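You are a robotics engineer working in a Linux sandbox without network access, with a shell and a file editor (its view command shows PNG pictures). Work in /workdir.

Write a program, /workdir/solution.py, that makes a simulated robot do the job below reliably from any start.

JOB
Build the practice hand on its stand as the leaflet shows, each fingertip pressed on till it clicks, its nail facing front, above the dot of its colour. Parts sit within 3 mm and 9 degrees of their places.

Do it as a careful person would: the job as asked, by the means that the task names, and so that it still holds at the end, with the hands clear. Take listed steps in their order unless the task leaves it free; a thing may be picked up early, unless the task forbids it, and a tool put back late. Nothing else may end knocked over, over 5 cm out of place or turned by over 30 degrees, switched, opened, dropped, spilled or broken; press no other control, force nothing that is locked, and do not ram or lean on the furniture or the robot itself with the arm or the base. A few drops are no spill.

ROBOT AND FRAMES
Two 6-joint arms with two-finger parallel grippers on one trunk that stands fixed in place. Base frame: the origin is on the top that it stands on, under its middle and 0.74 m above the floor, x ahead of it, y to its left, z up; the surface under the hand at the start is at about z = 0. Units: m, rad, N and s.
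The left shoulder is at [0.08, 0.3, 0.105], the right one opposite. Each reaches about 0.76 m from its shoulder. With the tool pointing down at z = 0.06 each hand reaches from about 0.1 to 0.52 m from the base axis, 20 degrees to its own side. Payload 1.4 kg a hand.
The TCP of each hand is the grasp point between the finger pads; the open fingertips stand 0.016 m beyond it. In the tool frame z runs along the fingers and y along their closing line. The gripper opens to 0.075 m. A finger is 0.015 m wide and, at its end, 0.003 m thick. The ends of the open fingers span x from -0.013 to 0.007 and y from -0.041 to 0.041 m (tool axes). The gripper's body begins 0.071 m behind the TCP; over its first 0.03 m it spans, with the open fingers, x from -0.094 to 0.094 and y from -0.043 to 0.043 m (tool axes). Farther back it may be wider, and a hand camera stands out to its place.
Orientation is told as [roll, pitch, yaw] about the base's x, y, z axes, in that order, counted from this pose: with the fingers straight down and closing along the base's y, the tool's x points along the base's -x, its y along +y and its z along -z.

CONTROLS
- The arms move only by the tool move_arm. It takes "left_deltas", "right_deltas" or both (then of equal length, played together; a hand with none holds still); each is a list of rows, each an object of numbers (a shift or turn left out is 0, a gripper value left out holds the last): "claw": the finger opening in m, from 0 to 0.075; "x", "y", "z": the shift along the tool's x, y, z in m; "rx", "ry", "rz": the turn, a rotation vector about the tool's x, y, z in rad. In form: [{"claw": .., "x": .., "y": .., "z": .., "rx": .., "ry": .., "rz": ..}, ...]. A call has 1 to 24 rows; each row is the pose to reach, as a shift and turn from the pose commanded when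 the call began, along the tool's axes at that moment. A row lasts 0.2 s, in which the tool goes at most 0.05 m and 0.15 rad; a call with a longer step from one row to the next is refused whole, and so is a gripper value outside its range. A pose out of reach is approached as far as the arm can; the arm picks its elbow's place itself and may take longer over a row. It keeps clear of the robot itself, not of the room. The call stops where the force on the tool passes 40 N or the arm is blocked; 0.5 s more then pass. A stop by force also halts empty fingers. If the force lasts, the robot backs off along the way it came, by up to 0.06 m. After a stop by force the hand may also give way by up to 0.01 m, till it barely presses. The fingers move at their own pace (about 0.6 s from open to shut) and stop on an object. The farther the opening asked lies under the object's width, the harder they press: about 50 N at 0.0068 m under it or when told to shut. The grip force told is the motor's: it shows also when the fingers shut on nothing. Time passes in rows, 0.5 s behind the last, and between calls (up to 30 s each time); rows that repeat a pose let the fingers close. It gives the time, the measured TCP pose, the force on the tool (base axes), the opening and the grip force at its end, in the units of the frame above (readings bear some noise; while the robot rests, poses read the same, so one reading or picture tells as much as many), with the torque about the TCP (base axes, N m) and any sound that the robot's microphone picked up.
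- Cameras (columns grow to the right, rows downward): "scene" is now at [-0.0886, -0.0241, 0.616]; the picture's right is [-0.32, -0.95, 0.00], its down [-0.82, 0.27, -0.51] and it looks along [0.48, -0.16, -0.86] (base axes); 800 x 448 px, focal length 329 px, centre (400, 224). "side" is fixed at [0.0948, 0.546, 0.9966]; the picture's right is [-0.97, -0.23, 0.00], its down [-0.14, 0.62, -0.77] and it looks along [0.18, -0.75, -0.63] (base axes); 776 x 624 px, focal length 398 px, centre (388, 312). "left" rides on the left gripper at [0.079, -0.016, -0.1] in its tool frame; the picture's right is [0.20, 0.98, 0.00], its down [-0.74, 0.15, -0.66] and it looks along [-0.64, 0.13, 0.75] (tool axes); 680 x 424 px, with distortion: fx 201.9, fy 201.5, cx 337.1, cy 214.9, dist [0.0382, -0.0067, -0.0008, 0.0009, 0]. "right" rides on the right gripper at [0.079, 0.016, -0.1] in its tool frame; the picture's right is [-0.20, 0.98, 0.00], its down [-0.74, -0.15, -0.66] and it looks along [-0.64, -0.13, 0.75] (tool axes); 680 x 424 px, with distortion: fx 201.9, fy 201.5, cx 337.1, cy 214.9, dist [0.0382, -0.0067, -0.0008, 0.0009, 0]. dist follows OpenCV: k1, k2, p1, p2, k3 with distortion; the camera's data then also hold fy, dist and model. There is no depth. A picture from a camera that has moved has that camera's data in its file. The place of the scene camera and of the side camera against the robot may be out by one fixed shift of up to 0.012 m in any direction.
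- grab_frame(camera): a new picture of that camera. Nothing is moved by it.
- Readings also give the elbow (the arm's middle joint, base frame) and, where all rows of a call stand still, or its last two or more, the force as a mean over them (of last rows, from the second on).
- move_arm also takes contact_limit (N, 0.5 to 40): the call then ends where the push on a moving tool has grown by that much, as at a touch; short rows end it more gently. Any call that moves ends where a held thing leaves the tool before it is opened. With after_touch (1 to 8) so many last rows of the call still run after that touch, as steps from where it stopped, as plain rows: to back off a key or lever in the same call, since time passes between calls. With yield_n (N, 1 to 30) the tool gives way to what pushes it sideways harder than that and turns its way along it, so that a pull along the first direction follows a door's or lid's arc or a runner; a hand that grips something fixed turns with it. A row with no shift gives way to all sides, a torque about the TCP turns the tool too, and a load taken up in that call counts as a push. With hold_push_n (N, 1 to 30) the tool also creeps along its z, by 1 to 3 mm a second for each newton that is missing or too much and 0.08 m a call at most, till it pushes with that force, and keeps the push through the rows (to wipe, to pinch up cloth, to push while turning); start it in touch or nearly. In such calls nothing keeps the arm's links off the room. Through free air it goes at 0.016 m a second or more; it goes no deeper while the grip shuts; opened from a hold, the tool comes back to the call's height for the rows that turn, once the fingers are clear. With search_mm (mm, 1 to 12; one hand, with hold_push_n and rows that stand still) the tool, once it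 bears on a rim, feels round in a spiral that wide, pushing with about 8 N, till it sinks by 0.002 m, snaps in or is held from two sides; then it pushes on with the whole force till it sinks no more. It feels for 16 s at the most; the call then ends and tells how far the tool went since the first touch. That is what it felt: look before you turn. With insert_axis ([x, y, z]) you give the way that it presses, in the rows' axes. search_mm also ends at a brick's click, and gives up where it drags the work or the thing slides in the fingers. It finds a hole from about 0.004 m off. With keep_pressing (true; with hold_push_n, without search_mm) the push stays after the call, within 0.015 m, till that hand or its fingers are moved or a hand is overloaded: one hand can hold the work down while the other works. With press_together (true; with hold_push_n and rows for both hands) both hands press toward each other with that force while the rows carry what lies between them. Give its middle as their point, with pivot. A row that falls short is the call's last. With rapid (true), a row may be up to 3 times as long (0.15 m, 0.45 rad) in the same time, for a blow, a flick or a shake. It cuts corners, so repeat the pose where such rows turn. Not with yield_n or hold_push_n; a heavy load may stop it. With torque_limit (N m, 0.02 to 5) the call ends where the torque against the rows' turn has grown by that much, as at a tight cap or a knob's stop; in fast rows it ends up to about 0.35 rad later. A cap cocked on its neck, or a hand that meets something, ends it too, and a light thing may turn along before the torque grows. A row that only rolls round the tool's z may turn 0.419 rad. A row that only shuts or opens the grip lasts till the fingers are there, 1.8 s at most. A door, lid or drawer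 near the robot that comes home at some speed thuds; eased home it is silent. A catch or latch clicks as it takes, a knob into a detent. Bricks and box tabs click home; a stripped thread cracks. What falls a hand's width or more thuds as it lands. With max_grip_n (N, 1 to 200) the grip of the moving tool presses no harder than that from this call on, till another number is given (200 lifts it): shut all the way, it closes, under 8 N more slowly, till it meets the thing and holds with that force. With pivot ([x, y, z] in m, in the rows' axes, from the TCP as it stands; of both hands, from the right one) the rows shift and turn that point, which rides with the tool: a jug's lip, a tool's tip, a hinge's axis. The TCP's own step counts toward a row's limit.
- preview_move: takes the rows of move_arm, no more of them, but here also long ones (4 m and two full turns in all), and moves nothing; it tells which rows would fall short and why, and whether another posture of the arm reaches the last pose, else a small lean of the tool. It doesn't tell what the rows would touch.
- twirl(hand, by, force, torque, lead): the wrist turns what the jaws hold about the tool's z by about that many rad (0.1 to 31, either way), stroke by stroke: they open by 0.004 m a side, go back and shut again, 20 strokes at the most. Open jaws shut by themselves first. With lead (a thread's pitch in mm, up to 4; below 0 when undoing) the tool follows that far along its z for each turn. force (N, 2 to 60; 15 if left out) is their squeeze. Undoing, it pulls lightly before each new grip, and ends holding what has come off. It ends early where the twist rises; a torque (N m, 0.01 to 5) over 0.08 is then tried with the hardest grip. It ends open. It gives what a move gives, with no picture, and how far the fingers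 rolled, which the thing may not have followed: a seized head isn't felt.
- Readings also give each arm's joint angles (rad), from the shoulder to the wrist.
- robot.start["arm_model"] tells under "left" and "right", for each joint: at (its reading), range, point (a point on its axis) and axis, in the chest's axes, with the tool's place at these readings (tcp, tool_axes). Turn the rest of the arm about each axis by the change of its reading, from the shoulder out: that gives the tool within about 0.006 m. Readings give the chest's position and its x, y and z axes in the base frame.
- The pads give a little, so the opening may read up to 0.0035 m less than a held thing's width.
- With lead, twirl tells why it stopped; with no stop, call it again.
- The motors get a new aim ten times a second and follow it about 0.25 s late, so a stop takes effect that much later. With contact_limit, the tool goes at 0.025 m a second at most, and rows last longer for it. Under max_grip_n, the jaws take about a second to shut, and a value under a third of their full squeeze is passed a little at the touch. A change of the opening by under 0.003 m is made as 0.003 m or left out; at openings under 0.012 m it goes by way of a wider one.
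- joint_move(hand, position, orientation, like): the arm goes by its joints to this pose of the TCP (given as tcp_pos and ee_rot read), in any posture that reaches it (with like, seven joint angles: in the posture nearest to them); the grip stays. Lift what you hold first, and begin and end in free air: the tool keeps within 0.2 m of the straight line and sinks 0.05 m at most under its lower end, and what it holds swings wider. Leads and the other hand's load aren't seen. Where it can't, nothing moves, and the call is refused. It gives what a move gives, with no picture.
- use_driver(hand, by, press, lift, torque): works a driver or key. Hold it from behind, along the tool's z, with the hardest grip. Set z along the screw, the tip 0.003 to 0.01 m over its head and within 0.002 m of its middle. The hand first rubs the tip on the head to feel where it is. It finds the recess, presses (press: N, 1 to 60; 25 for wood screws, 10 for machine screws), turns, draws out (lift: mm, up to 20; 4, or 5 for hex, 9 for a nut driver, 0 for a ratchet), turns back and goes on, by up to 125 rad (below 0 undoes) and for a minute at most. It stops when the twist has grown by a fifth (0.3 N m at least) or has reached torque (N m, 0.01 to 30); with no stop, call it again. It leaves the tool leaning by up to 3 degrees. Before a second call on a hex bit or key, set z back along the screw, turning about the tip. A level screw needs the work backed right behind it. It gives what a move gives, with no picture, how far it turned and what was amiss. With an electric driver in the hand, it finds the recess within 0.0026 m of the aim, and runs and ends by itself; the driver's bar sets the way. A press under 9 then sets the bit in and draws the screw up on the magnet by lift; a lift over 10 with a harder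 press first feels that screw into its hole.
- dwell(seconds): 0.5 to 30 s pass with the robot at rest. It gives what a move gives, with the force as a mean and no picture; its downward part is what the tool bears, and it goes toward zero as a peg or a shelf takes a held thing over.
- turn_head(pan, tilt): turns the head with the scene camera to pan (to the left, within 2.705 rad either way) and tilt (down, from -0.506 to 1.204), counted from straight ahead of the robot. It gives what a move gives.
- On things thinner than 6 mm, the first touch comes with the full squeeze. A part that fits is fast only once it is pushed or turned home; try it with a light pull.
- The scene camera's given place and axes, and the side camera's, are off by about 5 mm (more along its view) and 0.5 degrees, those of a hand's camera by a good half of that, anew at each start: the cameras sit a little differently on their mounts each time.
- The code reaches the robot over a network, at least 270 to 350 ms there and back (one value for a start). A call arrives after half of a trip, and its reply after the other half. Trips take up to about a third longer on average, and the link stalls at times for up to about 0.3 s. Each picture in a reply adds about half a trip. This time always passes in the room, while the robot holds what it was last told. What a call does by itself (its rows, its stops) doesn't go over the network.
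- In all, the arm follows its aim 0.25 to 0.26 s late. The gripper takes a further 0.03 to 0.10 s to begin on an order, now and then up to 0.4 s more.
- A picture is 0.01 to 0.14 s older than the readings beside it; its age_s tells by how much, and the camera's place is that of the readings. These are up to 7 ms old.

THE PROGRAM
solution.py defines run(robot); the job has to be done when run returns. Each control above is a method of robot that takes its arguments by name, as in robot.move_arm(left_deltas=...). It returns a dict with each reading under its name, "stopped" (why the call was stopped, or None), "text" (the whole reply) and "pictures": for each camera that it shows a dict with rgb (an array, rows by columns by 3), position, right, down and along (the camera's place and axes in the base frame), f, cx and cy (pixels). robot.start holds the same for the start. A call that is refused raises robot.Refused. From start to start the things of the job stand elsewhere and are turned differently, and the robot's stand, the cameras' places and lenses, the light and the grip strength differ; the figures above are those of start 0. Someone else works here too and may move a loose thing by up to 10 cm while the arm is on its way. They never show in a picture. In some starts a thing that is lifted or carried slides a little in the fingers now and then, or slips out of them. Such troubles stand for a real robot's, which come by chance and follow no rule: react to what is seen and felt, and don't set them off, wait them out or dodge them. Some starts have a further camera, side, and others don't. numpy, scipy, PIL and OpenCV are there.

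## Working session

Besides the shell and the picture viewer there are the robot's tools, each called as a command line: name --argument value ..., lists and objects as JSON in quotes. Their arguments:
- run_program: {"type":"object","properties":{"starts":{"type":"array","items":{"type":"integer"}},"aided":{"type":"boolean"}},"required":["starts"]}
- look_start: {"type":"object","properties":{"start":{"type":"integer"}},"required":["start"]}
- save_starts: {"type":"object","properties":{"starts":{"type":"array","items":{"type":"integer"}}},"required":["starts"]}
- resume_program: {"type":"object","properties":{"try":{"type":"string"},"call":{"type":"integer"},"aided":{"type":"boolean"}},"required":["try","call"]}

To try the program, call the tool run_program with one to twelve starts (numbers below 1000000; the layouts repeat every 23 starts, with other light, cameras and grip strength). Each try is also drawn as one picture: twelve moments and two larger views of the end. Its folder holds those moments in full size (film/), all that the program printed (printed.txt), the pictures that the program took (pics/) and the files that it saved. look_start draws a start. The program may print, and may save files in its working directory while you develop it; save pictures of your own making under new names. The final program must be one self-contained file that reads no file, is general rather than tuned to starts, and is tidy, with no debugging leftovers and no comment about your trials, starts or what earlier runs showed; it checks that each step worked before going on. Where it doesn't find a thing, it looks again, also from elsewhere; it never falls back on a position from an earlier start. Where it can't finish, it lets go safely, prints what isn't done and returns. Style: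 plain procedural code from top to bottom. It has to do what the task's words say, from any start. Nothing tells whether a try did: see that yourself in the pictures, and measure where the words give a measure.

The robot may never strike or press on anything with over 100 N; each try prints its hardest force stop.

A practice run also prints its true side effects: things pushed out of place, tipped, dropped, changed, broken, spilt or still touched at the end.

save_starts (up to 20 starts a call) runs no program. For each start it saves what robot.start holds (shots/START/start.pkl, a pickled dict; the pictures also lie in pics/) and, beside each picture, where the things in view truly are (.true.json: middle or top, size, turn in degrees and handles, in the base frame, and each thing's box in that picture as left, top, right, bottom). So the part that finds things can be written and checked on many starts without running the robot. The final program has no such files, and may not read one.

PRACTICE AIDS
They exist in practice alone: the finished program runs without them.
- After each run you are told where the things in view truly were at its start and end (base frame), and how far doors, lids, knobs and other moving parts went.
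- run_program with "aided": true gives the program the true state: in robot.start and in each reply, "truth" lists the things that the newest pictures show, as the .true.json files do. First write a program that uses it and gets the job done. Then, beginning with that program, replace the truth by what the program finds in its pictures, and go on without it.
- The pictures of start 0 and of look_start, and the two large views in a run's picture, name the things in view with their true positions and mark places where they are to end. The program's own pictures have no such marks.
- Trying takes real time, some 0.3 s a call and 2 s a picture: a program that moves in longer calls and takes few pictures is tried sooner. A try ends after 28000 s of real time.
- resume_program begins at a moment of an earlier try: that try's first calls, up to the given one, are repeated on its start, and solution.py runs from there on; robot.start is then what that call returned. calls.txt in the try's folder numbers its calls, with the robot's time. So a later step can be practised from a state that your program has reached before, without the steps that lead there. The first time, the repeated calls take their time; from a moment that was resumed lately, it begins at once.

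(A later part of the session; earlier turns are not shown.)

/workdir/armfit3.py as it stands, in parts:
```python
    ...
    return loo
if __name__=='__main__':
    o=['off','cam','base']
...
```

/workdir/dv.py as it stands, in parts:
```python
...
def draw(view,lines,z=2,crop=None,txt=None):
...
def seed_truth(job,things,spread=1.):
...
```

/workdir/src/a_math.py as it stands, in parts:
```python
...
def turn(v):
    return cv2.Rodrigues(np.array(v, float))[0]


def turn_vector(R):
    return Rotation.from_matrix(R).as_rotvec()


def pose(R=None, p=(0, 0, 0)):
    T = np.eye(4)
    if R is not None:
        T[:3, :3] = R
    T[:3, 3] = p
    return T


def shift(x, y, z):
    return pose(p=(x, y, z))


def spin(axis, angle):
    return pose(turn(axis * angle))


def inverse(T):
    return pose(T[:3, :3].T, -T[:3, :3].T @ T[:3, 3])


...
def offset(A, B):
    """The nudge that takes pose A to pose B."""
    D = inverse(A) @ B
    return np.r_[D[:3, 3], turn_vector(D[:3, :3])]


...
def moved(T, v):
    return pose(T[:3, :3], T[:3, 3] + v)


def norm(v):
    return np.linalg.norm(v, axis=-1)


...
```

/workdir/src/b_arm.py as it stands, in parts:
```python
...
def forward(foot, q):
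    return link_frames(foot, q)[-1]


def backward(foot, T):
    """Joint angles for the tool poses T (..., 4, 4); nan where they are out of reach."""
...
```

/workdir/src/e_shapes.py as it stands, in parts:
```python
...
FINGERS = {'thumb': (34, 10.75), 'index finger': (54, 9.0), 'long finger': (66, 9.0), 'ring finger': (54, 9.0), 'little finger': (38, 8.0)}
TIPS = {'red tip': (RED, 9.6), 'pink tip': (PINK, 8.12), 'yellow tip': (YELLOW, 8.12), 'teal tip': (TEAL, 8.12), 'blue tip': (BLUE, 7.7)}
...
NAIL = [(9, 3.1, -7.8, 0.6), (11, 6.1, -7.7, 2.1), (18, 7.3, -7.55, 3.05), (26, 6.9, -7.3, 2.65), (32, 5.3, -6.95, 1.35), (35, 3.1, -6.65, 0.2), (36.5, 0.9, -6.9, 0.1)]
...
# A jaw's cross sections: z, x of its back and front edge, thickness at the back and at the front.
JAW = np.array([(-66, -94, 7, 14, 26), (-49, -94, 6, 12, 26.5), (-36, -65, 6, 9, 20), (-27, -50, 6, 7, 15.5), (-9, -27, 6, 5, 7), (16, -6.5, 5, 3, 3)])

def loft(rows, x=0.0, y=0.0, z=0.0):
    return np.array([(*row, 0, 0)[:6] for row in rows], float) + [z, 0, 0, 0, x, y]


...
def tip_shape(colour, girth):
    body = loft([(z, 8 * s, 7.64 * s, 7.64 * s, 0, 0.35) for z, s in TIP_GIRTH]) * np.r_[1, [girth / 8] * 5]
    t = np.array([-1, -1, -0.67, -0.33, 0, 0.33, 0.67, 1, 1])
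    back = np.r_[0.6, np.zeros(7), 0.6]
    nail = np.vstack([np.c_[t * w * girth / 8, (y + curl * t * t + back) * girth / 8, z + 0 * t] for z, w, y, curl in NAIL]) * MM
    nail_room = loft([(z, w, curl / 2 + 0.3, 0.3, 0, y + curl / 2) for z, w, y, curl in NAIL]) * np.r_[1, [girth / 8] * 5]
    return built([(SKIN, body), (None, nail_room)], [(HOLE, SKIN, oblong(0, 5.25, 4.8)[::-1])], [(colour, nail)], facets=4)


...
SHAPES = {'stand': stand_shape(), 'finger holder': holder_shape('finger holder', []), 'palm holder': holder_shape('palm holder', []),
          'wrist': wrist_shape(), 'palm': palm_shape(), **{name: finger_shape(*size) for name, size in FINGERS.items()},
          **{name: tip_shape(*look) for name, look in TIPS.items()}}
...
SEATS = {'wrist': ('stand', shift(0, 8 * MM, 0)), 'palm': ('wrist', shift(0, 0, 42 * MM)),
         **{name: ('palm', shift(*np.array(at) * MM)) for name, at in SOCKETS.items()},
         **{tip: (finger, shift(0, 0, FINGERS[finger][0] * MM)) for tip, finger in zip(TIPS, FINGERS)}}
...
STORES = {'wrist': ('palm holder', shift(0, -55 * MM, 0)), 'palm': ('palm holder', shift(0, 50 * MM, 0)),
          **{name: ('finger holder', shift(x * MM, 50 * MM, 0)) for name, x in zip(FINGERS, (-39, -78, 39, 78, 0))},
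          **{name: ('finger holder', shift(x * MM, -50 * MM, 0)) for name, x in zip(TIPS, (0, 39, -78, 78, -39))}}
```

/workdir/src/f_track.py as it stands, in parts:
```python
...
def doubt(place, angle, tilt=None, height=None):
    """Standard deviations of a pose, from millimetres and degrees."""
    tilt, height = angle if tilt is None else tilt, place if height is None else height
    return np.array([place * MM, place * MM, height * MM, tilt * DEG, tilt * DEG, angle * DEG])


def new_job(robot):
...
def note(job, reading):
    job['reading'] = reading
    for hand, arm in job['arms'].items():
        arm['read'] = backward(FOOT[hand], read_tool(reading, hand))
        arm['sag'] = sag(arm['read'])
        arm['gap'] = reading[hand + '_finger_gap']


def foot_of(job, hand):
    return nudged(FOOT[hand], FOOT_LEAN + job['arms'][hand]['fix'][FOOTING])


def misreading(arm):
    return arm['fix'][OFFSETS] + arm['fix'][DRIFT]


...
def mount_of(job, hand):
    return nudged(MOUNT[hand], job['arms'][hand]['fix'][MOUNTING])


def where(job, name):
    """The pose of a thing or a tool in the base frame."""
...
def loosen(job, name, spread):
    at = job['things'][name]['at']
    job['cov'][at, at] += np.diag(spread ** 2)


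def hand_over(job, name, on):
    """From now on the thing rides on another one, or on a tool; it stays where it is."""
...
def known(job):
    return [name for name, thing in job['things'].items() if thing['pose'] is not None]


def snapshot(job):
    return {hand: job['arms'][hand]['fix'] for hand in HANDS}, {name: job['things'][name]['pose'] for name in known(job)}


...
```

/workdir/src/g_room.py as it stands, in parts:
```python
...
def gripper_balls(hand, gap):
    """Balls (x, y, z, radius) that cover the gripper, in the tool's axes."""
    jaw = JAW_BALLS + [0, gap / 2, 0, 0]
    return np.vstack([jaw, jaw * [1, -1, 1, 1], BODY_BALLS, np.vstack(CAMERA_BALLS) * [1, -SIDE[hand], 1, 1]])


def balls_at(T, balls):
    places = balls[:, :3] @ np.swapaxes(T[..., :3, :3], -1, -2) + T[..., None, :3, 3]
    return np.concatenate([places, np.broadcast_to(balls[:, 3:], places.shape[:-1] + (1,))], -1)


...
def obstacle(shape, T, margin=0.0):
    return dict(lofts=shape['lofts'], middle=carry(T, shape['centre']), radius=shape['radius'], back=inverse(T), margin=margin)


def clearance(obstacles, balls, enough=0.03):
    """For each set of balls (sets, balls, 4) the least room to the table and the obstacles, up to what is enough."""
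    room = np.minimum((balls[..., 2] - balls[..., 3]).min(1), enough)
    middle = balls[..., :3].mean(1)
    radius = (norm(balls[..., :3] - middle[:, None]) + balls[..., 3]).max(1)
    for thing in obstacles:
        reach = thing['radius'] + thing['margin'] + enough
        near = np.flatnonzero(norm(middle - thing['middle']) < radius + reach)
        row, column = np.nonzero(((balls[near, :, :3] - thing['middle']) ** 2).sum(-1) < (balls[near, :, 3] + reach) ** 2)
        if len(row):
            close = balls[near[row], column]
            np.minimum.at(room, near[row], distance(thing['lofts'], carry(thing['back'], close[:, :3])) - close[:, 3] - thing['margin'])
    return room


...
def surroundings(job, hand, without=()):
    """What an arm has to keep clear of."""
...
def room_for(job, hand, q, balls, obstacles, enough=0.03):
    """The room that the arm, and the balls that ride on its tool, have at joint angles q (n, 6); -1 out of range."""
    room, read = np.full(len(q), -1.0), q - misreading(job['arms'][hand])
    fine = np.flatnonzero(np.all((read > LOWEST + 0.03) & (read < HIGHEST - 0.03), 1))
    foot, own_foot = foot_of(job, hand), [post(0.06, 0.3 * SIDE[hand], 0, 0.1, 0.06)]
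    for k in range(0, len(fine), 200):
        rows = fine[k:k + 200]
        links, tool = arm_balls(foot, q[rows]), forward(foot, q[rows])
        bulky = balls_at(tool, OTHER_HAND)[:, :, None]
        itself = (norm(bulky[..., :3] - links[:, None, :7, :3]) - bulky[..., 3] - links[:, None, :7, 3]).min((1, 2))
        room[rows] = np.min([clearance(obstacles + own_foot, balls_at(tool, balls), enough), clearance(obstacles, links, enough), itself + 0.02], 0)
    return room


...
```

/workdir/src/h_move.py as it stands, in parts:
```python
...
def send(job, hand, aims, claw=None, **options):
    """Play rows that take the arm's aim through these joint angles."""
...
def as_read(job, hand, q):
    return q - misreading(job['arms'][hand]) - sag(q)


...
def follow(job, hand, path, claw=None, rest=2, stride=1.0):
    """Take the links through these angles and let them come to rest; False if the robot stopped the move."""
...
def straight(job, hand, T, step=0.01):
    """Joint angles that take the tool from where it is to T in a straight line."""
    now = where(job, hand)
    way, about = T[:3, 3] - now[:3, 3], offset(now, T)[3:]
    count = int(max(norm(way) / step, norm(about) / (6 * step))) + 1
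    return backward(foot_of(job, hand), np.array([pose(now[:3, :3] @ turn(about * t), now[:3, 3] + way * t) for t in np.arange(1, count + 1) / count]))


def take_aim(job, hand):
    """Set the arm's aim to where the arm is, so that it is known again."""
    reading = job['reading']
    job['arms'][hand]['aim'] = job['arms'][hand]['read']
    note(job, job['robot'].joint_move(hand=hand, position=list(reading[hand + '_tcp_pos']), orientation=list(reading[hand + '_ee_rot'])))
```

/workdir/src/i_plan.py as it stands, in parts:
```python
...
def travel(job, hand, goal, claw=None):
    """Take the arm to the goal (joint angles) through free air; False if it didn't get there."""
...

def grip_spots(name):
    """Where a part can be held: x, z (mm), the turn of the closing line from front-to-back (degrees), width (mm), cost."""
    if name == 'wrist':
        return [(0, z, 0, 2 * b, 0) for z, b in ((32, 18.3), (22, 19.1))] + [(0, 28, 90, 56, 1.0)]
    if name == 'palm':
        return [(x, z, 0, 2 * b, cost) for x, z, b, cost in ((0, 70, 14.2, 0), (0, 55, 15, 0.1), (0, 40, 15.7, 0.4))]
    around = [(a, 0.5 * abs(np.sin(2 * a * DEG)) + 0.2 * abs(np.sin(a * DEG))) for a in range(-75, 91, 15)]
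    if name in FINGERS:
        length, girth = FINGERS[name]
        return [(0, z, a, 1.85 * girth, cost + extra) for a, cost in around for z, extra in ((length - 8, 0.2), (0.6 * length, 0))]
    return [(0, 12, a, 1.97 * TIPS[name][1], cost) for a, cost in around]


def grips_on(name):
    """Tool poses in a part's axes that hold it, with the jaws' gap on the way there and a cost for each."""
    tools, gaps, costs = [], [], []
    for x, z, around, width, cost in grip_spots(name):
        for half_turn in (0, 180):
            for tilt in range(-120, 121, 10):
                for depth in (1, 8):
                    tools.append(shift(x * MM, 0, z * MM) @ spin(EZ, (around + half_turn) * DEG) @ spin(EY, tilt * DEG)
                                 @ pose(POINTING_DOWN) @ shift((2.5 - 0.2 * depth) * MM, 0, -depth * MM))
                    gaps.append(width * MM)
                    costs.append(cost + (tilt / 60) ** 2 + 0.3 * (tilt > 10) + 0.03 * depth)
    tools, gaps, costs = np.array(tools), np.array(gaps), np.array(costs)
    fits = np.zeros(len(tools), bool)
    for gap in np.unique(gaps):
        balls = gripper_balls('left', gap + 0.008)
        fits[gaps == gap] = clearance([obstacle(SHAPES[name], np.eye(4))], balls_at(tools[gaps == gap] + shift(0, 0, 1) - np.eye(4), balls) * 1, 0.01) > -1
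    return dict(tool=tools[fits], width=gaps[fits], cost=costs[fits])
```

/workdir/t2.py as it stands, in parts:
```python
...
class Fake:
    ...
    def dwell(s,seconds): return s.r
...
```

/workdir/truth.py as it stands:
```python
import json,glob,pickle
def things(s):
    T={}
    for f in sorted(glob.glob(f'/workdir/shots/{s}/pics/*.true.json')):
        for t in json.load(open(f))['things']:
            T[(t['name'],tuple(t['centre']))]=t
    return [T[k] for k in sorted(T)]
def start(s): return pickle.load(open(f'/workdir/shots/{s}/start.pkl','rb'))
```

```bash
cd /workdir && python3 - <<'EOF'
s=open('src/g_room.py').read()
s=s.replace('''    """For each set of balls (sets, balls, 4) the least room to the table and the obstacles, up to what is enough."""
    room = np.minimum((balls[..., 2] - balls[..., 3]).min(1), enough)
''','''    """For each set of balls (sets, balls, 4) the least room to the obstacles, up to what is enough."""
    room = np.full(len(balls), enough)
''')
s=s.replace('''        room[rows] = np.min([clearance(obstacles + own_foot, balls_at(tool, balls), enough), clearance(obstacles, links, enough), itself + 0.02], 0)''','''        placed = balls_at(tool, balls)
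        above_table = np.minimum(*[(b[..., 2] - b[..., 3]).min(1) for b in (placed, links)])
        room[rows] = np.min([clearance(obstacles + own_foot, placed, enough), clearance(obstacles, links, enough), itself + 0.02, above_table], 0)''')
open('src/g_room.py','w').write(s)
s=open('src/i_plan.py').read()
s=s.replace('''        balls = gripper_balls('left', gap + 0.008)
        fits[gaps == gap] = clearance([obstacle(SHAPES[name], np.eye(4))], balls_at(tools[gaps == gap] + shift(0, 0, 1) - np.eye(4), balls) * 1, 0.01) > -1
''','''        balls = balls_at(tools[gaps == gap], gripper_balls('left', gap + 0.008))
        fits[gaps == gap] = clearance([obstacle(SHAPES[name], np.eye(4))], balls, 0.01) > 0.002
''')
s+='''

SLACK = 0.007
BACK_OFF = 0.035


def peg_length(name):
    return 0.007 if name in TIPS else 0.012 if name in FINGERS else 0.016


def grip_room(job, hand, name, grips, at, way_out, slack, obstacles):
    """The room that each grip leaves with the part at pose `at`: coming with open jaws, and leaving with it along way_out."""
    foot, tools = foot_of(job, hand), at @ grips['tool']
    stages = [(tools, slack), (tools @ shift(0, 0, -BACK_OFF), slack), (shift(*way_out) @ tools, 0), (tools @ shift(0, 0, -BACK_OFF / 2), slack)]
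    angles = [backward(foot, T) for T, _ in stages]
    read = np.array(angles) - misreading(job['arms'][hand])
    ease = np.minimum(read - LOWEST, HIGHEST - read).min((0, 2))
    room = np.where(ease > 0.05, 0.015, -1.0)
    for q, (_, opening) in zip(angles, stages):
        for width in np.unique(grips['width']):
            rows = np.flatnonzero((room > 0) & (grips['width'] == width))
            room[rows] = np.minimum(room[rows], room_for(job, hand, q[rows], gripper_balls(hand, width + 2 * opening), obstacles, 0.015))
    return room, np.nan_to_num(ease), angles[0]
'''
open('src/i_plan.py','w').write(s)
EOF
cat > t3.py <<'EOF'
from dv import *
import truth as TR
class Fake: pass
def leaflet_guess(s):
    return []
for s in map(int,sys.argv[1:]):
    R=Fake(); R.start=TR.start(s); job=new_job(R); seed_truth(job,TR.things(s)); print('== start',s)
    job['arms']['left']['read']=np.array([1.2,-.6,1.5,1.,0,0])
    for n in SEATS:
        t=time.time(); on,S=SEATS[n]
        if job['things'][n]['pose'] is not None:
            g=grips_on(n); h='right'; ob=surroundings(job,h,[n]); up=EZ*(peg_length(n)+.012)
            r1,e1,q1=grip_room(job,h,n,g,where(job,n),up,.005,ob)
            o=[]
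            for flip in([0,np.pi] if n not in TIPS and n!='palm' else [0]):
                r2,e2,q2=grip_room(job,h,n,g,where(job,on)@S@spin(EZ,flip),up,.003,ob)
                ok=(r1>.003)&(r2>.002); c=np.where(ok,g['cost'],99); k=c.argmin()
                G=g['tool'][k]
                o.append('%d/%d/%d cost %.2f tilt %.0f phi %.0f room %.1f %.1f'%((r1>.003).sum(),(r2>.002).sum(),ok.sum(),c[k],np.degrees(np.arctan2(-G[2,0],-G[2,2])),np.degrees(np.arctan2(-G[0,1],G[1,1])),r1[k]*1e3,r2[k]*1e3))
            print('%-14s'%n,len(g['cost']),' | '.join(o),'%.1fs'%(time.time()-t))
        put(job,n,on,S,doubt(1,1))
EOF
export OMP_NUM_THREADS=1 OPENBLAS_NUM_THREADS=1; python3 t3.py 6 0 19 7 2
```

```text
== start 6
wrist          282 38/84/6 cost 1.03 tilt -0 phi -90 room 13.0 13.0 | 38/84/32 cost 0.03 tilt -0 phi 180 room 7.0 7.0 0.3s
palm           259 35/64/0 cost 99.00 tilt 120 phi -0 room -1000.0 -1000.0 0.1s
thumb          2400 253/44/0 cost 99.00 tilt 120 phi -75 room -1000.0 -1000.0 | 253/44/43 cost 0.06 tilt 10 phi 180 room 6.8 4.9 0.8s
index finger   2400 484/133/26 cost 0.28 tilt 30 phi -0 room 15.0 15.0 | 484/133/65 cost 0.44 tilt 20 phi 165 room 15.0 15.0 0.9s
long finger    2400 399/14/10 cost 0.78 tilt 30 phi -15 room 15.0 2.9 | 399/14/0 cost 99.00 tilt 120 phi -75 room -1000.0 -1000.0 0.7s
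ring finger    2400 426/1/1 cost 0.99 tilt 40 phi -15 room 15.0 3.8 | 426/1/0 cost 99.00 tilt 120 phi -75 room -1000.0 -1000.0 0.7s
little finger  2400 468/0/0 cost 99.00 tilt 120 phi -75 room -1000.0 -1000.0 | 468/0/0 cost 99.00 tilt 120 phi -75 room -1000.0 -1000.0 0.6s
red tip        636 23/4/0 cost 99.00 tilt 120 phi -75 room -1000.0 -1000.0 0.2s
yellow tip     764 26/1/0 cost 99.00 tilt 120 phi -75 room -1000.0 -1000.0 0.2s
teal tip       764 29/0/0 cost 99.00 tilt 120 phi -75 room -1000.0 -1000.0 0.2s
blue tip       838 34/0/0 cost 99.00 tilt 120 phi -75 room -1000.0 -1000.0 0.2s
== start 0
wrist          282 41/78/29 cost 0.03 tilt -0 phi -0 room 15.0 15.0 | 41/78/25 cost 0.03 tilt -0 phi -0 room 15.0 15.0 0.2s
palm           259 28/33/0 cost 99.00 tilt 120 phi -0 room -1000.0 -1000.0 0.1s
thumb          2400 407/43/0 cost 99.00 tilt 120 phi -75 room -1000.0 -1000.0 | 407/43/43 cost 0.06 tilt 10 phi 180 room 15.0 4.9 0.8s
index finger   2400 466/83/8 cost 0.58 tilt 30 phi -15 room 15.0 15.0 | 466/83/57 cost 0.58 tilt 30 phi 165 room 15.0 15.0 0.8s
long finger    2400 369/2/0 cost 99.00 tilt 120 phi -75 room -1000.0 -1000.0 | 369/2/0 cost 99.00 tilt 120 phi -75 room -1000.0 -1000.0 0.6s
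ring finger    2400 406/0/0 cost 99.00 tilt 120 phi -75 room -1000.0 -1000.0 | 406/0/0 cost 99.00 tilt 120 phi -75 room -1000.0 -1000.0 0.6s
little finger  2400 437/0/0 cost 99.00 tilt 120 phi -75 room -1000.0 -1000.0 | 437/0/0 cost 99.00 tilt 120 phi -75 room -1000.0 -1000.0 0.6s
red tip        636 20/4/0 cost 99.00 tilt 120 phi -75 room -1000.0 -1000.0 0.2s
pink tip       764 25/1/0 cost 99.00 tilt 120 phi -75 room -1000.0 -1000.0 0.2s
yellow tip     764 28/0/0 cost 99.00 tilt 120 phi -75 room -1000.0 -1000.0 0.2s
teal tip       764 30/0/0 cost 99.00 tilt 120 phi -75 room -1000.0 -1000.0 0.2s
blue tip       838 33/0/0 cost 99.00 tilt 120 phi -75 room -1000.0 -1000.0 0.2s
== start 19
wrist          282 23/82/22 cost 0.06 tilt 10 phi 180 room 15.0 15.0 | 23/82/0 cost 99.00 tilt 120 phi -0 room -1000.0 -1000.0 0.2s
palm           259 34/69/24 cost 0.14 tilt 20 phi 180 room 15.0 15.0 0.1s
thumb          2400 314/2/2 cost 1.22 tilt 40 phi -150 room 14.3 2.2 | 314/2/0 cost 99.00 tilt 120 phi -75 room -1000.0 -1000.0 0.7s
index finger   2400 454/84/0 cost 99.00 tilt 120 phi -75 room -1000.0 -1000.0 | 454/84/64 cost 0.34 tilt 20 phi 90 room 15.0 11.7 0.8s
long finger    2400 404/3/0 cost 99.00 tilt 120 phi -75 room -1000.0 -1000.0 | 404/3/3 cost 1.01 tilt 30 phi 30 room 13.6 2.8 0.7s
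ring finger    2400 434/0/0 cost 99.00 tilt 120 phi -75 room -1000.0 -1000.0 | 434/0/0 cost 99.00 tilt 120 phi -75 room -1000.0 -1000.0 0.7s
little finger  2400 475/7/0 cost 99.00 tilt 120 phi -75 room -1000.0 -1000.0 | 475/7/7 cost 0.28 tilt 30 phi -0 room 6.2 2.3 0.7s
red tip        636 21/0/0 cost 99.00 tilt 120 phi -75 room -1000.0 -1000.0 0.2s
pink tip       764 29/0/0 cost 99.00 tilt 120 phi -75 room -1000.0 -1000.0 0.2s
yellow tip     764 26/0/0 cost 99.00 tilt 120 phi -75 room -1000.0 -1000.0 0.2s
blue tip       838 34/0/0 cost 99.00 tilt 120 phi -75 room -1000.0 -1000.0 0.2s
== start 7
wrist          282 14/56/0 cost 99.00 tilt 120 phi -0 room -1000.0 -1000.0 | 14/56/14 cost 0.28 tilt 30 phi 180 room 15.0 15.0 0.2s
palm           259 28/53/0 cost 99.00 tilt 120 phi -0 room -1000.0 -1000.0 0.1s
thumb          2400 373/30/18 cost 0.34 tilt 20 phi -0 room 5.9 9.6 | 373/30/20 cost 0.34 tilt 20 phi 180 room 5.6 9.6 0.9s
index finger   2400 404/300/36 cost 0.14 tilt 20 phi -0 room 15.0 15.0 | 404/300/49 cost 0.14 tilt 20 phi 180 room 14.3 15.0 1.1s
long finger    2400 341/75/33 cost 0.14 tilt 20 phi -0 room 15.0 4.5 | 341/75/0 cost 99.00 tilt 120 phi -75 room -1000.0 -1000.0 0.9s
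ring finger    2400 139/67/25 cost 0.28 tilt 30 phi -0 room 7.2 3.7 | 139/67/0 cost 99.00 tilt 120 phi -75 room -1000.0 -1000.0 0.9s
little finger  2400 397/64/28 cost 0.14 tilt 20 phi -0 room 6.2 2.4 | 397/64/0 cost 99.00 tilt 120 phi -75 room -1000.0 -1000.0 1.0s
red tip        636 24/7/0 cost 99.00 tilt 120 phi -75 room -1000.0 -1000.0 0.2s
pink tip       764 22/24/0 cost 99.00 tilt 120 phi -75 room -1000.0 -1000.0 0.2s
yellow tip     764 28/30/0 cost 99.00 tilt 120 phi -75 room -1000.0 -1000.0 0.3s
teal tip       764 19/25/0 cost 99.00 tilt 120 phi -75 room -1000.0 -1000.0 0.2s
blue tip       838 33/27/0 cost 99.00 tilt 120 phi -75 room -1000.0 -1000.0 0.3s
== start 2
wrist          282 6/78/6 cost 0.72 tilt 50 phi 180 room 15.0 15.0 | 6/78/0 cost 99.00 tilt 120 phi -0 room -1000.0 -1000.0 0.2s
palm           259 19/79/16 cost 0.57 tilt 40 phi 180 room 15.0 15.0 0.1s
thumb          2400 133/42/0 cost 99.00 tilt 120 phi -75 room -1000.0 -1000.0 | 133/42/0 cost 99.00 tilt 120 phi -75 room -1000.0 -1000.0 0.8s
index finger   2400 366/270/29 cost 0.67 tilt 20 phi -150 room 15.0 15.0 | 366/270/0 cost 99.00 tilt 120 phi -75 room -1000.0 -1000.0 1.1s
long finger    2400 365/10/0 cost 99.00 tilt 120 phi -75 room -1000.0 -1000.0 | 365/10/4 cost 0.98 tilt 40 phi 15 room 15.0 4.8 0.9s
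ring finger    2400 244/0/0 cost 99.00 tilt 120 phi -75 room -1000.0 -1000.0 | 244/0/0 cost 99.00 tilt 120 phi -75 room -1000.0 -1000.0 0.8s
little finger  2400 406/6/0 cost 99.00 tilt 120 phi -75 room -1000.0 -1000.0 | 406/6/5 cost 0.28 tilt 30 phi -0 room 6.2 2.3 0.9s
red tip        636 24/21/0 cost 99.00 tilt 120 phi -75 room -1000.0 -1000.0 0.2s
pink tip       764 25/1/0 cost 99.00 tilt 120 phi -75 room -1000.0 -1000.0 0.2s
yellow tip     764 28/0/0 cost 99.00 tilt 120 phi -75 room -1000.0 -1000.0 0.2s
teal tip       764 23/0/0 cost 99.00 tilt 120 phi -75 room -1000.0 -1000.0 0.2s
blue tip       838 35/0/0 cost 99.00 tilt 120 phi -75 room -1000.0 -1000.0 0.2s
```

```bash
cd /workdir && python3 - <<'EOF'
s=open('src/i_plan.py').read()
a=s.index('def grip_spots'); b=s.index('SLACK = ')
s=s[:a]+'''def half_width(name, z, around):
    """Half the width of a part's body at height z (mm), along a line turned from front-to-back."""
    rows = SHAPES[name]['lofts'][0] / MM
    a, b, r = (np.interp(z, rows[:, 0], rows[:, k]) for k in (1, 2, 3))
    return (a - r) * abs(np.sin(around * DEG)) + (b - r) * abs(np.cos(around * DEG)) + r


def grip_spots(name):
    """Where a part can be held: height (mm), turn of the closing line from front-to-back (degrees), depth in the jaws (mm), cost."""
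    if name == 'wrist':
        return [(z, around, depth, around / 90) for z in (32, 22) for around in (0, 90) for depth in (1, 8)]
    if name == 'palm':
        return [(z, 0, depth, cost) for z, cost in ((72, 0), (56, 0.1), (40, 0.4)) for depth in (1, 8)]
    if name in FINGERS:
        spots = [(FINGERS[name][0] - 7, 9, 0.3), (FINGERS[name][0] - 13, 6, 0.1), (0.6 * FINGERS[name][0], 2, 0)]
    else:
        spots = [(11, 7, 0), (14, 10, 0.2)]
    return [(z, around, depth, cost + 0.5 * abs(np.sin(2 * around * DEG))) for z, depth, cost in spots for around in range(-75, 91, 15)]


def grips_on(name):
    """Tool poses in a part's axes that hold it, with the width between the jaws and a cost for each."""
    tools, widths, costs = [], [], []
    for z, around, depth, cost in grip_spots(name):
        for half_turn in (0, 180):
            for tilt in (*range(-120, -20, 10), *range(-20, 61, 5), *range(70, 121, 10)):
                tools.append(shift(0, 0, z * MM) @ spin(EZ, (around + half_turn) * DEG) @ spin(EY, -tilt * DEG)
                             @ pose(POINTING_DOWN) @ shift((0.5 + 0.2 * depth) * MM, 0, -depth * MM))
                widths.append(round(4 * half_width(name, z, around)) / 2 * MM)
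                costs.append(cost + ((tilt - 10) / 60) ** 2)
    grips = dict(tool=np.array(tools), width=np.array(widths), cost=np.array(costs))
    fits = np.zeros(len(tools), bool)
    for width in np.unique(widths):
        balls = balls_at(grips['tool'][grips['width'] == width], gripper_balls('left', width + 0.008))
        fits[grips['width'] == width] = clearance([obstacle(SHAPES[name], np.eye(4))], balls, 0.01) > 0.0015
    return {key: value[fits] for key, value in grips.items()}


'''+s[b:]
a=s.index('SLACK = ')
s=s[:a]+'''BACK_OFF = 0.022


def peg_length(name):
    return 0.007 if name in TIPS else 0.012 if name in FINGERS else 0.016


def grip_room(job, hand, grips, at, way_out, slack, obstacles):
    """The room that each grip leaves with the part at pose `at`: coming with open jaws, and leaving with it along way_out."""
    foot, tools = foot_of(job, hand), at @ grips['tool']
    stages = [(tools, slack), (tools @ shift(0, 0, -BACK_OFF), slack), (shift(*way_out) @ tools, -0.001), (tools @ shift(0, 0, -BACK_OFF / 2), slack)]
    angles = [backward(foot, T) for T, _ in stages]
    read = np.array(angles) - misreading(job['arms'][hand])
    ease = np.minimum(read - LOWEST, HIGHEST - read).min((0, 2))
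    room = np.where(ease > 0.04, 0.012, -1.0)
    for q, (_, opening) in zip(angles, stages):
        for width in np.unique(grips['width']):
            rows = np.flatnonzero((room > 0) & (grips['width'] == width))
            room[rows] = np.minimum(room[rows], room_for(job, hand, q[rows], gripper_balls(hand, width + 2 * opening), obstacles, 0.012))
    return room, np.nan_to_num(ease), angles[0]
'''
open('src/i_plan.py','w').write(s)
s=open('src/e_shapes.py').read()
s=s.replace("nail_room = loft([(z, w, curl / 2 + 0.3, 0.3, 0, y + curl / 2) for z, w, y, curl in NAIL])","nail_room = loft([(z, w, 0.45 * w, 0.45 * w, 0, y + 0.45 * w) for z, w, y, _ in NAIL])")
s=s.replace("(-9, -27, 6, 5, 7), (16, -6.5, 5, 3, 3)","(-9, -27, 6, 4.5, 6.5), (16, -6.5, 5, 2.8, 2.8)")
open('src/e_shapes.py','w').write(s)
EOF
cat > t3.py <<'EOF'
from dv import *
import truth as TR
class Fake: pass
def desc(G): return 'z%.0f t%.0f p%.0f'%((G@shift(0,0,.007))[2,3]*1e3,np.degrees(np.arctan2(-G[2,0],-G[2,2])),np.degrees(np.arctan2(-G[0,1],G[1,1])))
GR={n:grips_on(n) for n in SEATS}
if __name__=='__main__':
  for s in map(int,sys.argv[1:]):
    R=Fake(); R.start=TR.start(s); job=new_job(R); seed_truth(job,TR.things(s)); print('== start',s)
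    job['arms']['left']['read']=np.array([1.2,-.6,1.5,1.,0,0])
    for n in ['wrist','palm','thumb','little finger','ring finger','index finger','long finger','red tip','blue tip','teal tip','pink tip','yellow tip']:
        t=time.time(); on,S=SEATS[n]
        if job['things'][n]['pose'] is None: put(job,n,*STORES[n],doubt(1,1))
        g=GR[n]; h='right'; ob=surroundings(job,h,[n]); up=EZ*(peg_length(n)+.006)
        r1,e1,q1=grip_room(job,h,g,where(job,n),up,.005,ob)
        o=[]
        for flip in([0,np.pi] if n not in TIPS and n!='palm' else [0]):
            r2,e2,q2=grip_room(job,h,g,where(job,on)@S@spin(EZ,flip),up,.0012,ob)
            ok=(r1>.002)&(r2>.0005); c=np.where(ok if ok.any() else r2>.0005,g['cost']+.002/np.maximum(r2,1e-4),99); k=c.argmin()
            o.append('%4d/%4d/%3d c%.2f %s room %.1f %.1f'%((r1>.002).sum(),(r2>.0005).sum(),ok.sum(),c[k],desc(g['tool'][k]),max(r1[k]*1e3,-9),max(r2[k]*1e3,-9)))
        print('%-14s'%n,' | '.join(o))
        put(job,n,on,S,doubt(1,1))
EOF
export OMP_NUM_THREADS=1 OPENBLAS_NUM_THREADS=1; time python3 t3.py 6 19 4 7 2 18
```

```text
== start 6
wrist           114/ 189/ 27 c1.17 z26 t10 p-90 room 12.0 12.0 |  114/ 189/ 91 c0.17 z26 t10 p180 room 12.0 12.0
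palm             66/ 128/  0 c0.17 z66 t10 p-0 room -9.0 12.0
thumb           440/ 119/  4 c3.88 z29 t5 p-90 room 12.0 0.6 |  440/ 119/112 c0.31 z20 t5 p180 room 8.6 9.9
little finger   349/ 139/ 27 c0.58 z23 t25 p-15 room 4.6 12.0 |  349/ 139/ 41 c0.29 z23 t20 p90 room 4.5 12.0
ring finger     426/  73/ 20 c0.65 z27 t20 p-15 room 9.9 5.3 |  426/  73/ 41 c0.95 z39 t20 p150 room 5.5 5.1
index finger    716/ 199/ 59 c0.19 z27 t20 p-0 room 12.0 12.0 |  716/ 199/120 c0.19 z27 t20 p180 room 12.0 12.0
long finger     686/  38/ 31 c0.69 z35 t25 p-0 room 12.0 3.2 |  686/  38/ 14 c1.24 z60 t25 p150 room 12.0 4.4
red tip         226/  52/ 10 c0.56 z16 t15 p-0 room 6.3 5.7
blue tip        220/  41/  3 c1.26 z15 t30 p-30 room 5.1 3.9
teal tip        242/  20/  1 c1.91 z15 t30 p-30 room 5.1 1.7
pink tip        250/  27/ 12 c0.87 z15 t40 p-0 room 4.6 4.8
yellow tip      220/   8/  1 c2.72 z15 t35 p-15 room 4.8 1.0
== start 19
wrist            75/ 184/ 60 c0.17 z26 t10 p180 room 12.0 12.0 |   75/ 184/ 17 c0.17 z26 t5 p180 room 12.0 12.0
palm             62/ 137/ 54 c0.19 z66 t20 p180 room 12.0 12.0
thumb           500/  62/ 38 c0.68 z15 t20 p180 room 9.0 3.1 |  500/  62/  8 c3.88 z29 t5 p90 room 12.0 0.6
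little finger   349/ 297/  1 c0.76 z18 t-20 p105 room 7.7 7.7 |  349/ 297/155 c0.27 z18 t15 p-0 room 4.2 7.8
ring finger     433/ 127/  0 c0.47 z28 t30 p180 room -9.0 5.5 |  433/ 127/ 57 c0.47 z28 t30 p-0 room 9.5 5.5
index finger    674/ 165/  0 c0.17 z27 t15 p-90 room -9.0 12.0 |  674/ 165/126 c0.17 z27 t15 p90 room 12.0 12.0
long finger     695/  27/  0 c1.32 z60 t30 p-150 room -9.0 4.2 |  695/  27/ 25 c1.32 z60 t30 p30 room 12.0 4.2
red tip         200/  47/  0 c1.18 z14 t45 p-90 room -9.0 3.2
blue tip        219/  49/  0 c1.06 z16 t25 p-165 room -9.0 3.6
teal tip        226/  30/  0 c1.40 z15 t40 p-165 room -9.0 2.9
pink tip        250/  55/  0 c1.35 z15 t40 p-150 room -9.0 4.3
yellow tip      213/  23/  0 c1.19 z15 t35 p-90 room -9.0 2.4
== start 4
wrist           105/ 176/ 63 c1.17 z26 t10 p90 room 12.0 12.0 |  105/ 176/ 58 c0.17 z26 t10 p180 room 12.0 12.0
palm             42/ 125/  0 c0.17 z66 t10 p-0 room -9.0 12.0
thumb           545/ 116/106 c0.31 z20 t5 p-0 room 10.0 9.9 |  545/ 116/  5 c0.88 z15 t-0 p150 room 2.4 4.8
little finger   357/ 234/146 c0.27 z18 t15 p-0 room 4.2 7.8 |  357/ 234/  0 c0.27 z18 t15 p180 room -9.0 7.8
ring finger     426/ 141/ 62 c0.22 z27 t15 p-0 room 12.0 9.3 |  426/ 141/  0 c0.22 z27 t15 p180 room -9.0 9.3
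index finger    635/ 229/134 c0.17 z27 t15 p-0 room 12.0 12.0 |  635/ 229/ 16 c0.17 z27 t15 p180 room 12.0 12.0
long finger     692/  79/ 69 c0.46 z51 t25 p-0 room 12.0 6.7 |  692/  79/  0 c0.46 z51 t25 p180 room -9.0 6.7
red tip         201/  54/ 19 c0.48 z17 t10 p-0 room 6.8 7.2
blue tip        237/  76/ 22 c0.86 z15 t40 p-0 room 4.6 4.9
teal tip        229/  54/ 21 c0.77 z15 t35 p-0 room 4.8 5.1
pink tip        251/  46/ 19 c0.68 z15 t30 p-0 room 5.1 5.4
yellow tip      218/  39/  9 c0.94 z15 t30 p15 room 5.1 5.3
== start 7
wrist            27/ 158/  0 c0.17 z26 t10 p-0 room -9.0 12.0 |   27/ 158/ 27 c0.28 z26 t30 p180 room 12.0 12.0
palm             50/  91/  0 c0.17 z66 t10 p-0 room -9.0 12.0
thumb           619/  87/ 48 c0.31 z20 t10 p-0 room 6.7 9.4 |  619/  87/ 61 c0.31 z20 t10 p180 room 6.0 9.4
little finger   270/ 383/ 74 c0.27 z18 t15 p-0 room 4.2 7.8 |  270/ 383/ 48 c0.29 z23 t20 p-90 room 4.5 12.0
ring finger     107/ 176/ 15 c0.38 z28 t30 p-0 room 6.5 7.3 |  107/ 176/ 11 c1.46 z50 t-30 p90 room 10.6 2.8
index finger    583/ 240/ 42 c0.19 z27 t20 p-0 room 12.0 12.0 |  583/ 240/ 77 c0.19 z27 t20 p180 room 12.0 12.0
long finger     517/ 102/ 64 c0.46 z51 t25 p-0 room 12.0 6.7 |  517/ 102/ 12 c1.76 z59 t40 p-90 room 12.0 1.7
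red tip         174/  46/  5 c0.75 z16 t20 p-0 room 5.8 3.8
blue tip        204/ 172/ 14 c0.63 z16 t25 p-0 room 5.4 5.4
teal tip        133/  87/ 15 c0.61 z16 t25 p-0 room 5.4 5.8
pink tip        192/  62/ 18 c0.61 z16 t25 p-0 room 5.4 5.8
yellow tip      246/  60/  5 c0.71 z15 t30 p-0 room 5.1 5.1
== start 2
wrist            10/ 175/ 10 c0.61 z28 t50 p180 room 12.0 12.0 |   10/ 175/  0 c0.17 z26 t10 p-0 room -9.0 12.0
palm             33/ 149/ 32 c0.42 z71 t40 p180 room 12.0 12.0
thumb           224/ 147/  9 c1.31 z15 t15 p-30 room 3.3 2.3 |  224/ 147/  4 c4.04 z28 t20 p90 room 7.5 0.5
little finger   267/ 363/ 32 c0.27 z24 t15 p-90 room 3.8 12.0 |  267/ 363/ 36 c0.33 z18 t25 p-0 room 7.6 7.6
ring finger     208/ 175/ 23 c1.00 z48 t20 p-90 room 10.6 3.0 |  208/ 175/ 12 c0.81 z39 t25 p15 room 9.0 5.1
index finger    554/ 333/ 66 c0.48 z27 t25 p-165 room 6.7 12.0 |  554/ 333/  3 c1.15 z41 t-30 p-60 room 11.7 11.5
long finger     568/  47/ 14 c1.49 z60 t20 p-90 room 12.0 1.7 |  568/  47/ 17 c0.98 z51 t30 p15 room 12.0 3.9
red tip         175/ 134/ 14 c1.02 z15 t30 p-165 room 5.1 4.4
blue tip        206/  74/ 22 c1.34 z15 t30 p-165 room 5.1 2.6
teal tip        147/  60/ 10 c1.47 z16 t25 p-90 room 5.4 1.7
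pink tip        201/ 100/ 12 c1.47 z16 t25 p-90 room 5.4 1.7
yellow tip      231/  42/ 16 c1.06 z16 t25 p-90 room 5.4 2.5
== start 18
wrist            16/ 184/  0 c0.17 z26 t10 p-0 room -9.0 12.0 |   16/ 184/ 16 c0.51 z27 t45 p180 room 12.0 12.0
palm             48/  85/  0 c0.17 z66 t10 p-0 room -9.0 12.0
thumb           551/  60/ 56 c0.33 z20 t15 p-0 room 6.9 8.9 |  551/  60/  0 c0.33 z20 t15 p180 room -9.0 8.9
little finger   269/ 387/ 84 c0.27 z18 t15 p-0 room 4.2 7.8 |  269/ 387/ 28 c0.52 z18 t15 p-165 room 5.4 7.8
ring finger     208/ 159/ 43 c0.26 z27 t20 p-0 room 5.4 8.6 |  208/ 159/  5 c1.98 z46 t60 p-105 room 10.4 2.7
index finger    568/ 201/ 46 c0.19 z27 t20 p-0 room 12.0 12.0 |  568/ 201/ 54 c0.19 z27 t20 p180 room 12.0 12.0
long finger     569/  86/ 58 c0.46 z51 t25 p-0 room 12.0 6.7 |  569/  86/  1 c4.55 z62 t-50 p75 room 12.0 0.7
red tip         175/  21/  4 c0.75 z16 t20 p-0 room 5.8 3.8
blue tip        206/ 160/ 20 c0.59 z16 t20 p-0 room 5.8 5.4
teal tip        147/  63/ 16 c0.61 z16 t25 p-0 room 5.4 5.8
pink tip        201/  46/ 20 c0.61 z16 t25 p-0 room 5.4 5.8
yellow tip      239/  42/  5 c0.71 z15 t30 p-0 room 5.1 5.1
real	0m42.121s
user	0m41.661s
sys	0m0.203s
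```

```bash
cd /workdir && python3 -c "
import truth,json
N={}
for s in range(23):
    for t in truth.things(s):
        N.setdefault(t['name'],[]).append(s)
        if 'leaf' in t['name'] or 'card' in t['name']: print(s,t)
print({k:len(v) for k,v in N.items()})
"; grep -l -i leaflet runs/*/* 2>/dev/null | head
```

```text
1 {'name': 'practice hand leaflet', 'centre': [0.525, 0.14, 0.133], 'size': [0.42, 0.193, 0.265], 'yaw': -90.0, 'tilt': 0, 'foot_top_z': [0.0, 0.265], 'box': [363, 403, 434, 552]}
2 {'name': 'practice hand leaflet', 'centre': [0.283, -0.591, 0.133], 'size': [0.42, 0.193, 0.265], 'yaw': 143.0, 'tilt': 0, 'foot_top_z': [0.0, 0.265], 'box': [211, 329, 317, 432]}
7 {'name': 'practice hand leaflet', 'centre': [0.267, -0.554, 0.133], 'size': [0.42, 0.193, 0.265], 'yaw': 144.0, 'tilt': 0, 'foot_top_z': [0.0, 0.265], 'box': [135, 329, 310, 550]}
8 {'name': 'practice hand leaflet', 'centre': [0.303, -0.547, 0.133], 'size': [0.42, 0.193, 0.265], 'yaw': 141.0, 'tilt': 0, 'foot_top_z': [0.0, 0.265], 'box': [133, 372, 290, 547]}
9 {'name': 'practice hand leaflet', 'centre': [0.321, -0.564, 0.133], 'size': [0.42, 0.193, 0.265], 'yaw': 141.0, 'tilt': 0, 'foot_top_z': [0.0, 0.265], 'box': [35, 279, 289, 502]}
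11 {'name': 'practice hand leaflet', 'centre': [0.525, 0.14, 0.133], 'size': [0.42, 0.193, 0.265], 'yaw': -90.0, 'tilt': 0, 'foot_top_z': [0.0, 0.265], 'box': [364, 400, 427, 564]}
12 {'name': 'practice hand leaflet', 'centre': [0.299, -0.567, 0.133], 'size': [0.42, 0.193, 0.265], 'yaw': 138.0, 'tilt': 0, 'foot_top_z': [0.0, 0.265], 'box': [18, 243, 319, 531]}
14 {'name': 'practice hand leaflet', 'centre': [0.276, -0.59, 0.133], 'size': [0.42, 0.193, 0.265], 'yaw': 133.0, 'tilt': 0, 'foot_top_z': [0.0, 0.265], 'box': [135, 363, 324, 555]}
15 {'name': 'practice hand leaflet', 'centre': [0.255, -0.565, 0.133], 'size': [0.42, 0.193, 0.265], 'yaw': 135.0, 'tilt': 0, 'foot_top_z': [0.0, 0.265], 'box': [131, 303, 325, 539]}
16 {'name': 'practice hand leaflet', 'centre': [0.255, -0.541, 0.133], 'size': [0.42, 0.193, 0.265], 'yaw': 136.0, 'tilt': 0, 'foot_top_z': [0.0, 0.265], 'box': [161, 331, 329, 551]}
17 {'name': 'practice hand leaflet', 'centre': [0.266, -0.583, 0.133], 'size': [0.42, 0.193, 0.265], 'yaw': 141.0, 'tilt': 0, 'foot_top_z': [0.0, 0.265], 'box': [92, 298, 316, 534]}
18 {'name': 'practice hand leaflet', 'centre': [0.319, -0.517, 0.133], 'size': [0.42, 0.193, 0.265], 'yaw': 135.0, 'tilt': 0, 'foot_top_z': [0.0, 0.265], 'box': [184, 350, 341, 529]}
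19 {'name': 'practice hand leaflet', 'centre': [0.513, 0.013, 0.133], 'size': [0.42, 0.193, 0.265], 'yaw': -93.0, 'tilt': 0, 'foot_top_z': [0.0, 0.265], 'box': [190, 328, 356, 485]}
20 {'name': 'practice hand leaflet', 'centre': [0.242, -0.549, 0.133], 'size': [0.42, 0.193, 0.265], 'yaw': 141.0, 'tilt': 0, 'foot_top_z': [0.0, 0.265], 'box': [81, 312, 274, 459]}
22 {'name': 'practice hand leaflet', 'centre': [0.238, -0.556, 0.133], 'size': [0.42, 0.193, 0.265], 'yaw': 139.0, 'tilt': 0, 'foot_top_z': [0.0, 0.265], 'box': [84, 275, 311, 468]}
{'blue fingertip': 23, 'finger holder': 22, 'hand stand': 23, 'palm holder': 23, 'palm piece': 23, 'pink fingertip': 23, 'practice finger': 46, 'practice little finger': 23, 'practice long finger': 23, 'practice thumb': 23, 'purple t-shirt': 8, 'red fingertip': 23, 'teal fingertip': 22, 'wrist piece': 23, 'yellow fingertip': 23, 'practice hand leaflet': 15, 'wax warmer': 2}
runs/006_start0/log.pkl
runs/007_start10/log.pkl
runs/007_start3/log.pkl
runs/007_start8/log.pkl
runs/007_start9/log.pkl
```

```bash
cd /workdir && cat > xl.py <<'EOF'
"experiment helpers"
import sys; sys.path.insert(0,'/workdir')
exec(open('/workdir/dv.py').read())
import truth as TR, copy
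NV=[0]; CALLS=[0]
class Spy:
    def __init__(s,r): s.r=r; s.start=r.start; s.Refused=r.Refused; s.lastpic=None
    def __getattr__(s,k):
        f=getattr(s.r,k)
        def g(**a):
            CALLS[0]+=1; r=f(**a)
            if k=='grab_frame': s.lastpic=r['pictures'][a['camera']]; s.truth=r.get('truth')
            else:
                extra=[l for l in r['text'].split('\n') if l and not l.startswith(('left_','right_','chest','clock','head','right joints allow','left joints allow'))]
                if extra or r['stopped']: print('   ! call',CALLS[0],k,r['stopped'],extra)
            return r
        return g
_look=look
def state(job): return copy.deepcopy({k:v for k,v in job.items() if k not in('robot','reading')})
def look(job,hand,names=None,tries=1,tag=''):
    b=snapshot(job); before={n:inverse(where(job,hand)@mount_of(job,hand))@where(job,n) for n in known(job)}
    v=_look(job,hand,names,tries); NV[0]+=1; os.makedirs('views',exist_ok=True)
    held=job['arms'][hand]['holds']
    print('  look',NV[0],tag,' '.join('%s %.2f'%(n[:6],x['support']) for n,x in v['lines'].items() if len(x['uv'])>25),'' if held is None else (offset(before[held],inverse(v['camera'])@where(job,held))*1e3).round(1))
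    cv2.imwrite('views/%03d.jpg'%NV[0],draw(v,v['lines'],3,(200,70,280,220),'%d %s'%(NV[0],tag)))
    pickle.dump(dict(pic=job['robot'].lastpic,state=state(job),hand=hand,tag=tag),open('views/%03d.pkl'%NV[0],'wb'))
    return v
def checkpoint(job,name):
    pickle.dump(state(job),open(f'cp_{name}.pkl','wb')); print('CHECKPOINT',name,'call',CALLS[0])
def resume(robot,path):
    job=pickle.load(open(path,'rb')); job['robot']=Spy(robot); note(job,robot.start if 'right_tcp_pos' in robot.start else robot.dwell(seconds=.5)); return job
def leaflet_obstacle(s):
    t=[t for t in TR.things(s%23) if 'leaflet' in t['name']]
    c,yaw=(t[0]['centre'],t[0]['yaw']) if t else ([.52,0,0],-90)
    return obstacle(dict(lofts=[loft([(0,210,97,1,0,0),(265,210,12,1,0,85)])*MM],centre=np.array([0,0,.1]),radius=.29),pose(turn(EZ*yaw*DEG),[c[0],c[1],0]),.01)
def desc(G): return 'z%.0f t%.0f p%.0f'%((G@shift(0,0,.007))[2,3]*1e3,np.degrees(np.arctan2(-G[2,0],-G[2,2])),np.degrees(np.arctan2(-G[0,1],G[1,1])))
def F(job,h):
    r=job['reading']; return np.array(r.get(h+'_mean force',r[h+'_wrist_force']))
def err(job,h,T): 
    W=where(job,h); return (np.r_[W[:3,3]-T[:3,3],turn_vector(W[:3,:3]@T[:3,:3].T)]*1e3).round(1)
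def choose(job,h,n):
    g=grips_on(n); ob=surroundings(job,h,[n]); up=EZ*(peg_length(n)+.006); on,S=SEATS[n]; best=None
    r1,e1,q1=grip_room(job,h,g,where(job,n),up,.005,ob)
    for flip in([0,np.pi] if n not in TIPS and n!='palm' else [0]):
        r2,e2,q2=grip_room(job,h,g,where(job,on)@S@spin(EZ,flip),up,.0012,ob)
        c=np.where((r1>.002)&(r2>.0005),g['cost']+.002/np.maximum(r2,1e-4)+.002/np.maximum(r1,1e-4)+.03/np.maximum(np.minimum(e1,e2),.01),99); k=c.argmin()
        if best is None or c[k]<best[0]: best=(c[k],g['tool'][k],g['width'][k],S@spin(EZ,flip))
    print('grip',n,'cost %.2f'%best[0],desc(best[1]),best[2])
    return best if best[0]<99 else None
def reach(job,h,T,claw=None,tag='',n=2,tol=.0006):
    for i in range(n):
        follow(job,h,straight(job,h,T,.006),claw); e=err(job,h,T); print('   reach',tag,e,'F',F(job,h))
        if norm(e[:3])<tol*1e3: break
def pick(job,h,n,G,width,force=None):
    arm=job['arms'][h]; claw=min(width+.012,.075)
    assert travel(job,h,backward(foot_of(job,h),where(job,n)@G@shift(0,0,-BACK_OFF)),claw)
    look(job,h,tag='before '+n); reach(job,h,where(job,n)@G@shift(0,0,-BACK_OFF*.6),claw,'pre',1); look(job,h,tag='near')
    reach(job,h,where(job,n)@G,claw,'grip'); look(job,h,tag='open')
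    send(job,h,[arm['aim']]*2,0.0,**({'max_grip_n':force} if force else {})); print('   shut',arm['gap'],width,job['reading'][h+'_grasp_force'],err(job,h,where(job,n)@G),F(job,h))
    hand_over(job,n,h); arm['holds']=n; loosen(job,n,doubt(1,2)); look(job,h,tag='shut')
    T=where(job,h)
    for d in(.004,peg_length(n)+.012):
        follow(job,h,straight(job,h,moved(T,d*EZ),.004)); print('   lift',d,err(job,h,moved(T,d*EZ)),F(job,h),arm['gap'])
    loosen(job,n,doubt(.7,2)); look(job,h,tag='lifted'); print('   G',(offset(inverse(G),job['things'][n]['pose'])*1e3).round(1))
def seat_err(job,n,S):
    D=inverse(where(job,SEATS[n][0])@S)@where(job,n)@shift(0,0,-peg_length(n)*(n not in TIPS)); return (np.r_[D[:3,3],turn_vector(D[:3,:3])]*1e3).round(1)
def tool_for(job,n,S,up): return where(job,SEATS[n][0])@S@shift(0,0,up)@inverse(job['things'][n]['pose'])
def above(job,h,n,S):
    L=peg_length(n)
    assert travel(job,h,backward(foot_of(job,h),tool_for(job,n,S,L+.012)))
    for up in(.008,.005,.0025):
        loosen(job,n,doubt(.2,.5)); look(job,h,tag='above'); print('   seat',seat_err(job,n,S)); reach(job,h,tool_for(job,n,S,L+up),None,'above',1)
    look(job,h,tag='at rim'); print('   seat',seat_err(job,n,S))
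def begin(robot,s,h='right'):
    job=new_job(Spy(robot)); seed_truth(job,TR.things(s%23)); job['room']=[leaflet_obstacle(s)]
    for k in HANDS: take_aim(job,k)
    travel(job,'left',np.array([1.0,-.7,1.5,1.2,0,0]))
    for i,q in enumerate([[0,-.3,1.3,1.4,0,0],[.5,-.2,1.3,1.4,.3,.8],[-.2,-.3,1.4,1.4,-.3,-.8],[.7,-.3,1.5,1.3,0,-.5]]):
        assert travel(job,h,np.array(q,float)); look(job,h,tries=5 if i==0 else 1,tag='survey')
    return job
EOF
cat > solution.py <<'EOF'
exec(open('/workdir/xl.py').read())
def run(robot):
    s=19; h='right'; job=begin(robot,s); arm=job['arms'][h]
    n='wrist'; c,G,w,S=choose(job,h,n); pick(job,h,n,G,w); above(job,h,n,S); job['S']=S; checkpoint(job,'wrist')
    T=tool_for(job,n,S,0)
    for up in(14,10,6,2,0,-2,-4,-6,-8,-10,-13,-16):
        q=backward(foot_of(job,h),moved(T,up*MM*EZ)); read=as_read(job,h,q)
        way=np.sign(q-backward(foot_of(job,h),moved(T,(up+4)*MM*EZ)))
        ok=send(job,h,[read+arm['lag'][(way>0).astype(int),range(6)]]*3); print('push',up,seat_err(job,n,S),F(job,h),job['reading'][h+'_torque'],arm['gap'])
        if not ok: break
        if up in(6,-4,-16): loosen(job,n,doubt(.5,1)); look(job,h,tag='push'); print('   seat',seat_err(job,n,S))
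EOF
cat > t1.py <<'EOF'
exec(open('/workdir/xl.py').read())
for q in [[0,-.3,1.3,1.4,0,0],[.5,-.2,1.3,1.4,.3,.8],[-.2,-.3,1.4,1.4,-.3,-.8],[.7,-.3,1.5,1.3,0,-.5]]:
    T=forward(FOOT['right'],np.array(q,float)); print(T[:3,3],(T@MOUNT['right'])[:3,2:].T)
EOF
python3 t1.py
```

```text
[ 0.306 -0.3    0.333] [[ 0.984 -0.133 -0.122]
 [ 0.18  -0.284  0.354]]
[ 0.314 -0.183  0.316] [[ 0.901 -0.365 -0.235]
 [ 0.198 -0.138  0.351]]
[ 0.312 -0.332  0.309] [[ 0.9    0.404 -0.164]
 [ 0.197 -0.383  0.335]]
[ 0.274 -0.148  0.286] [[ 0.607  0.761 -0.228]
 [ 0.196 -0.244  0.32 ]]
```

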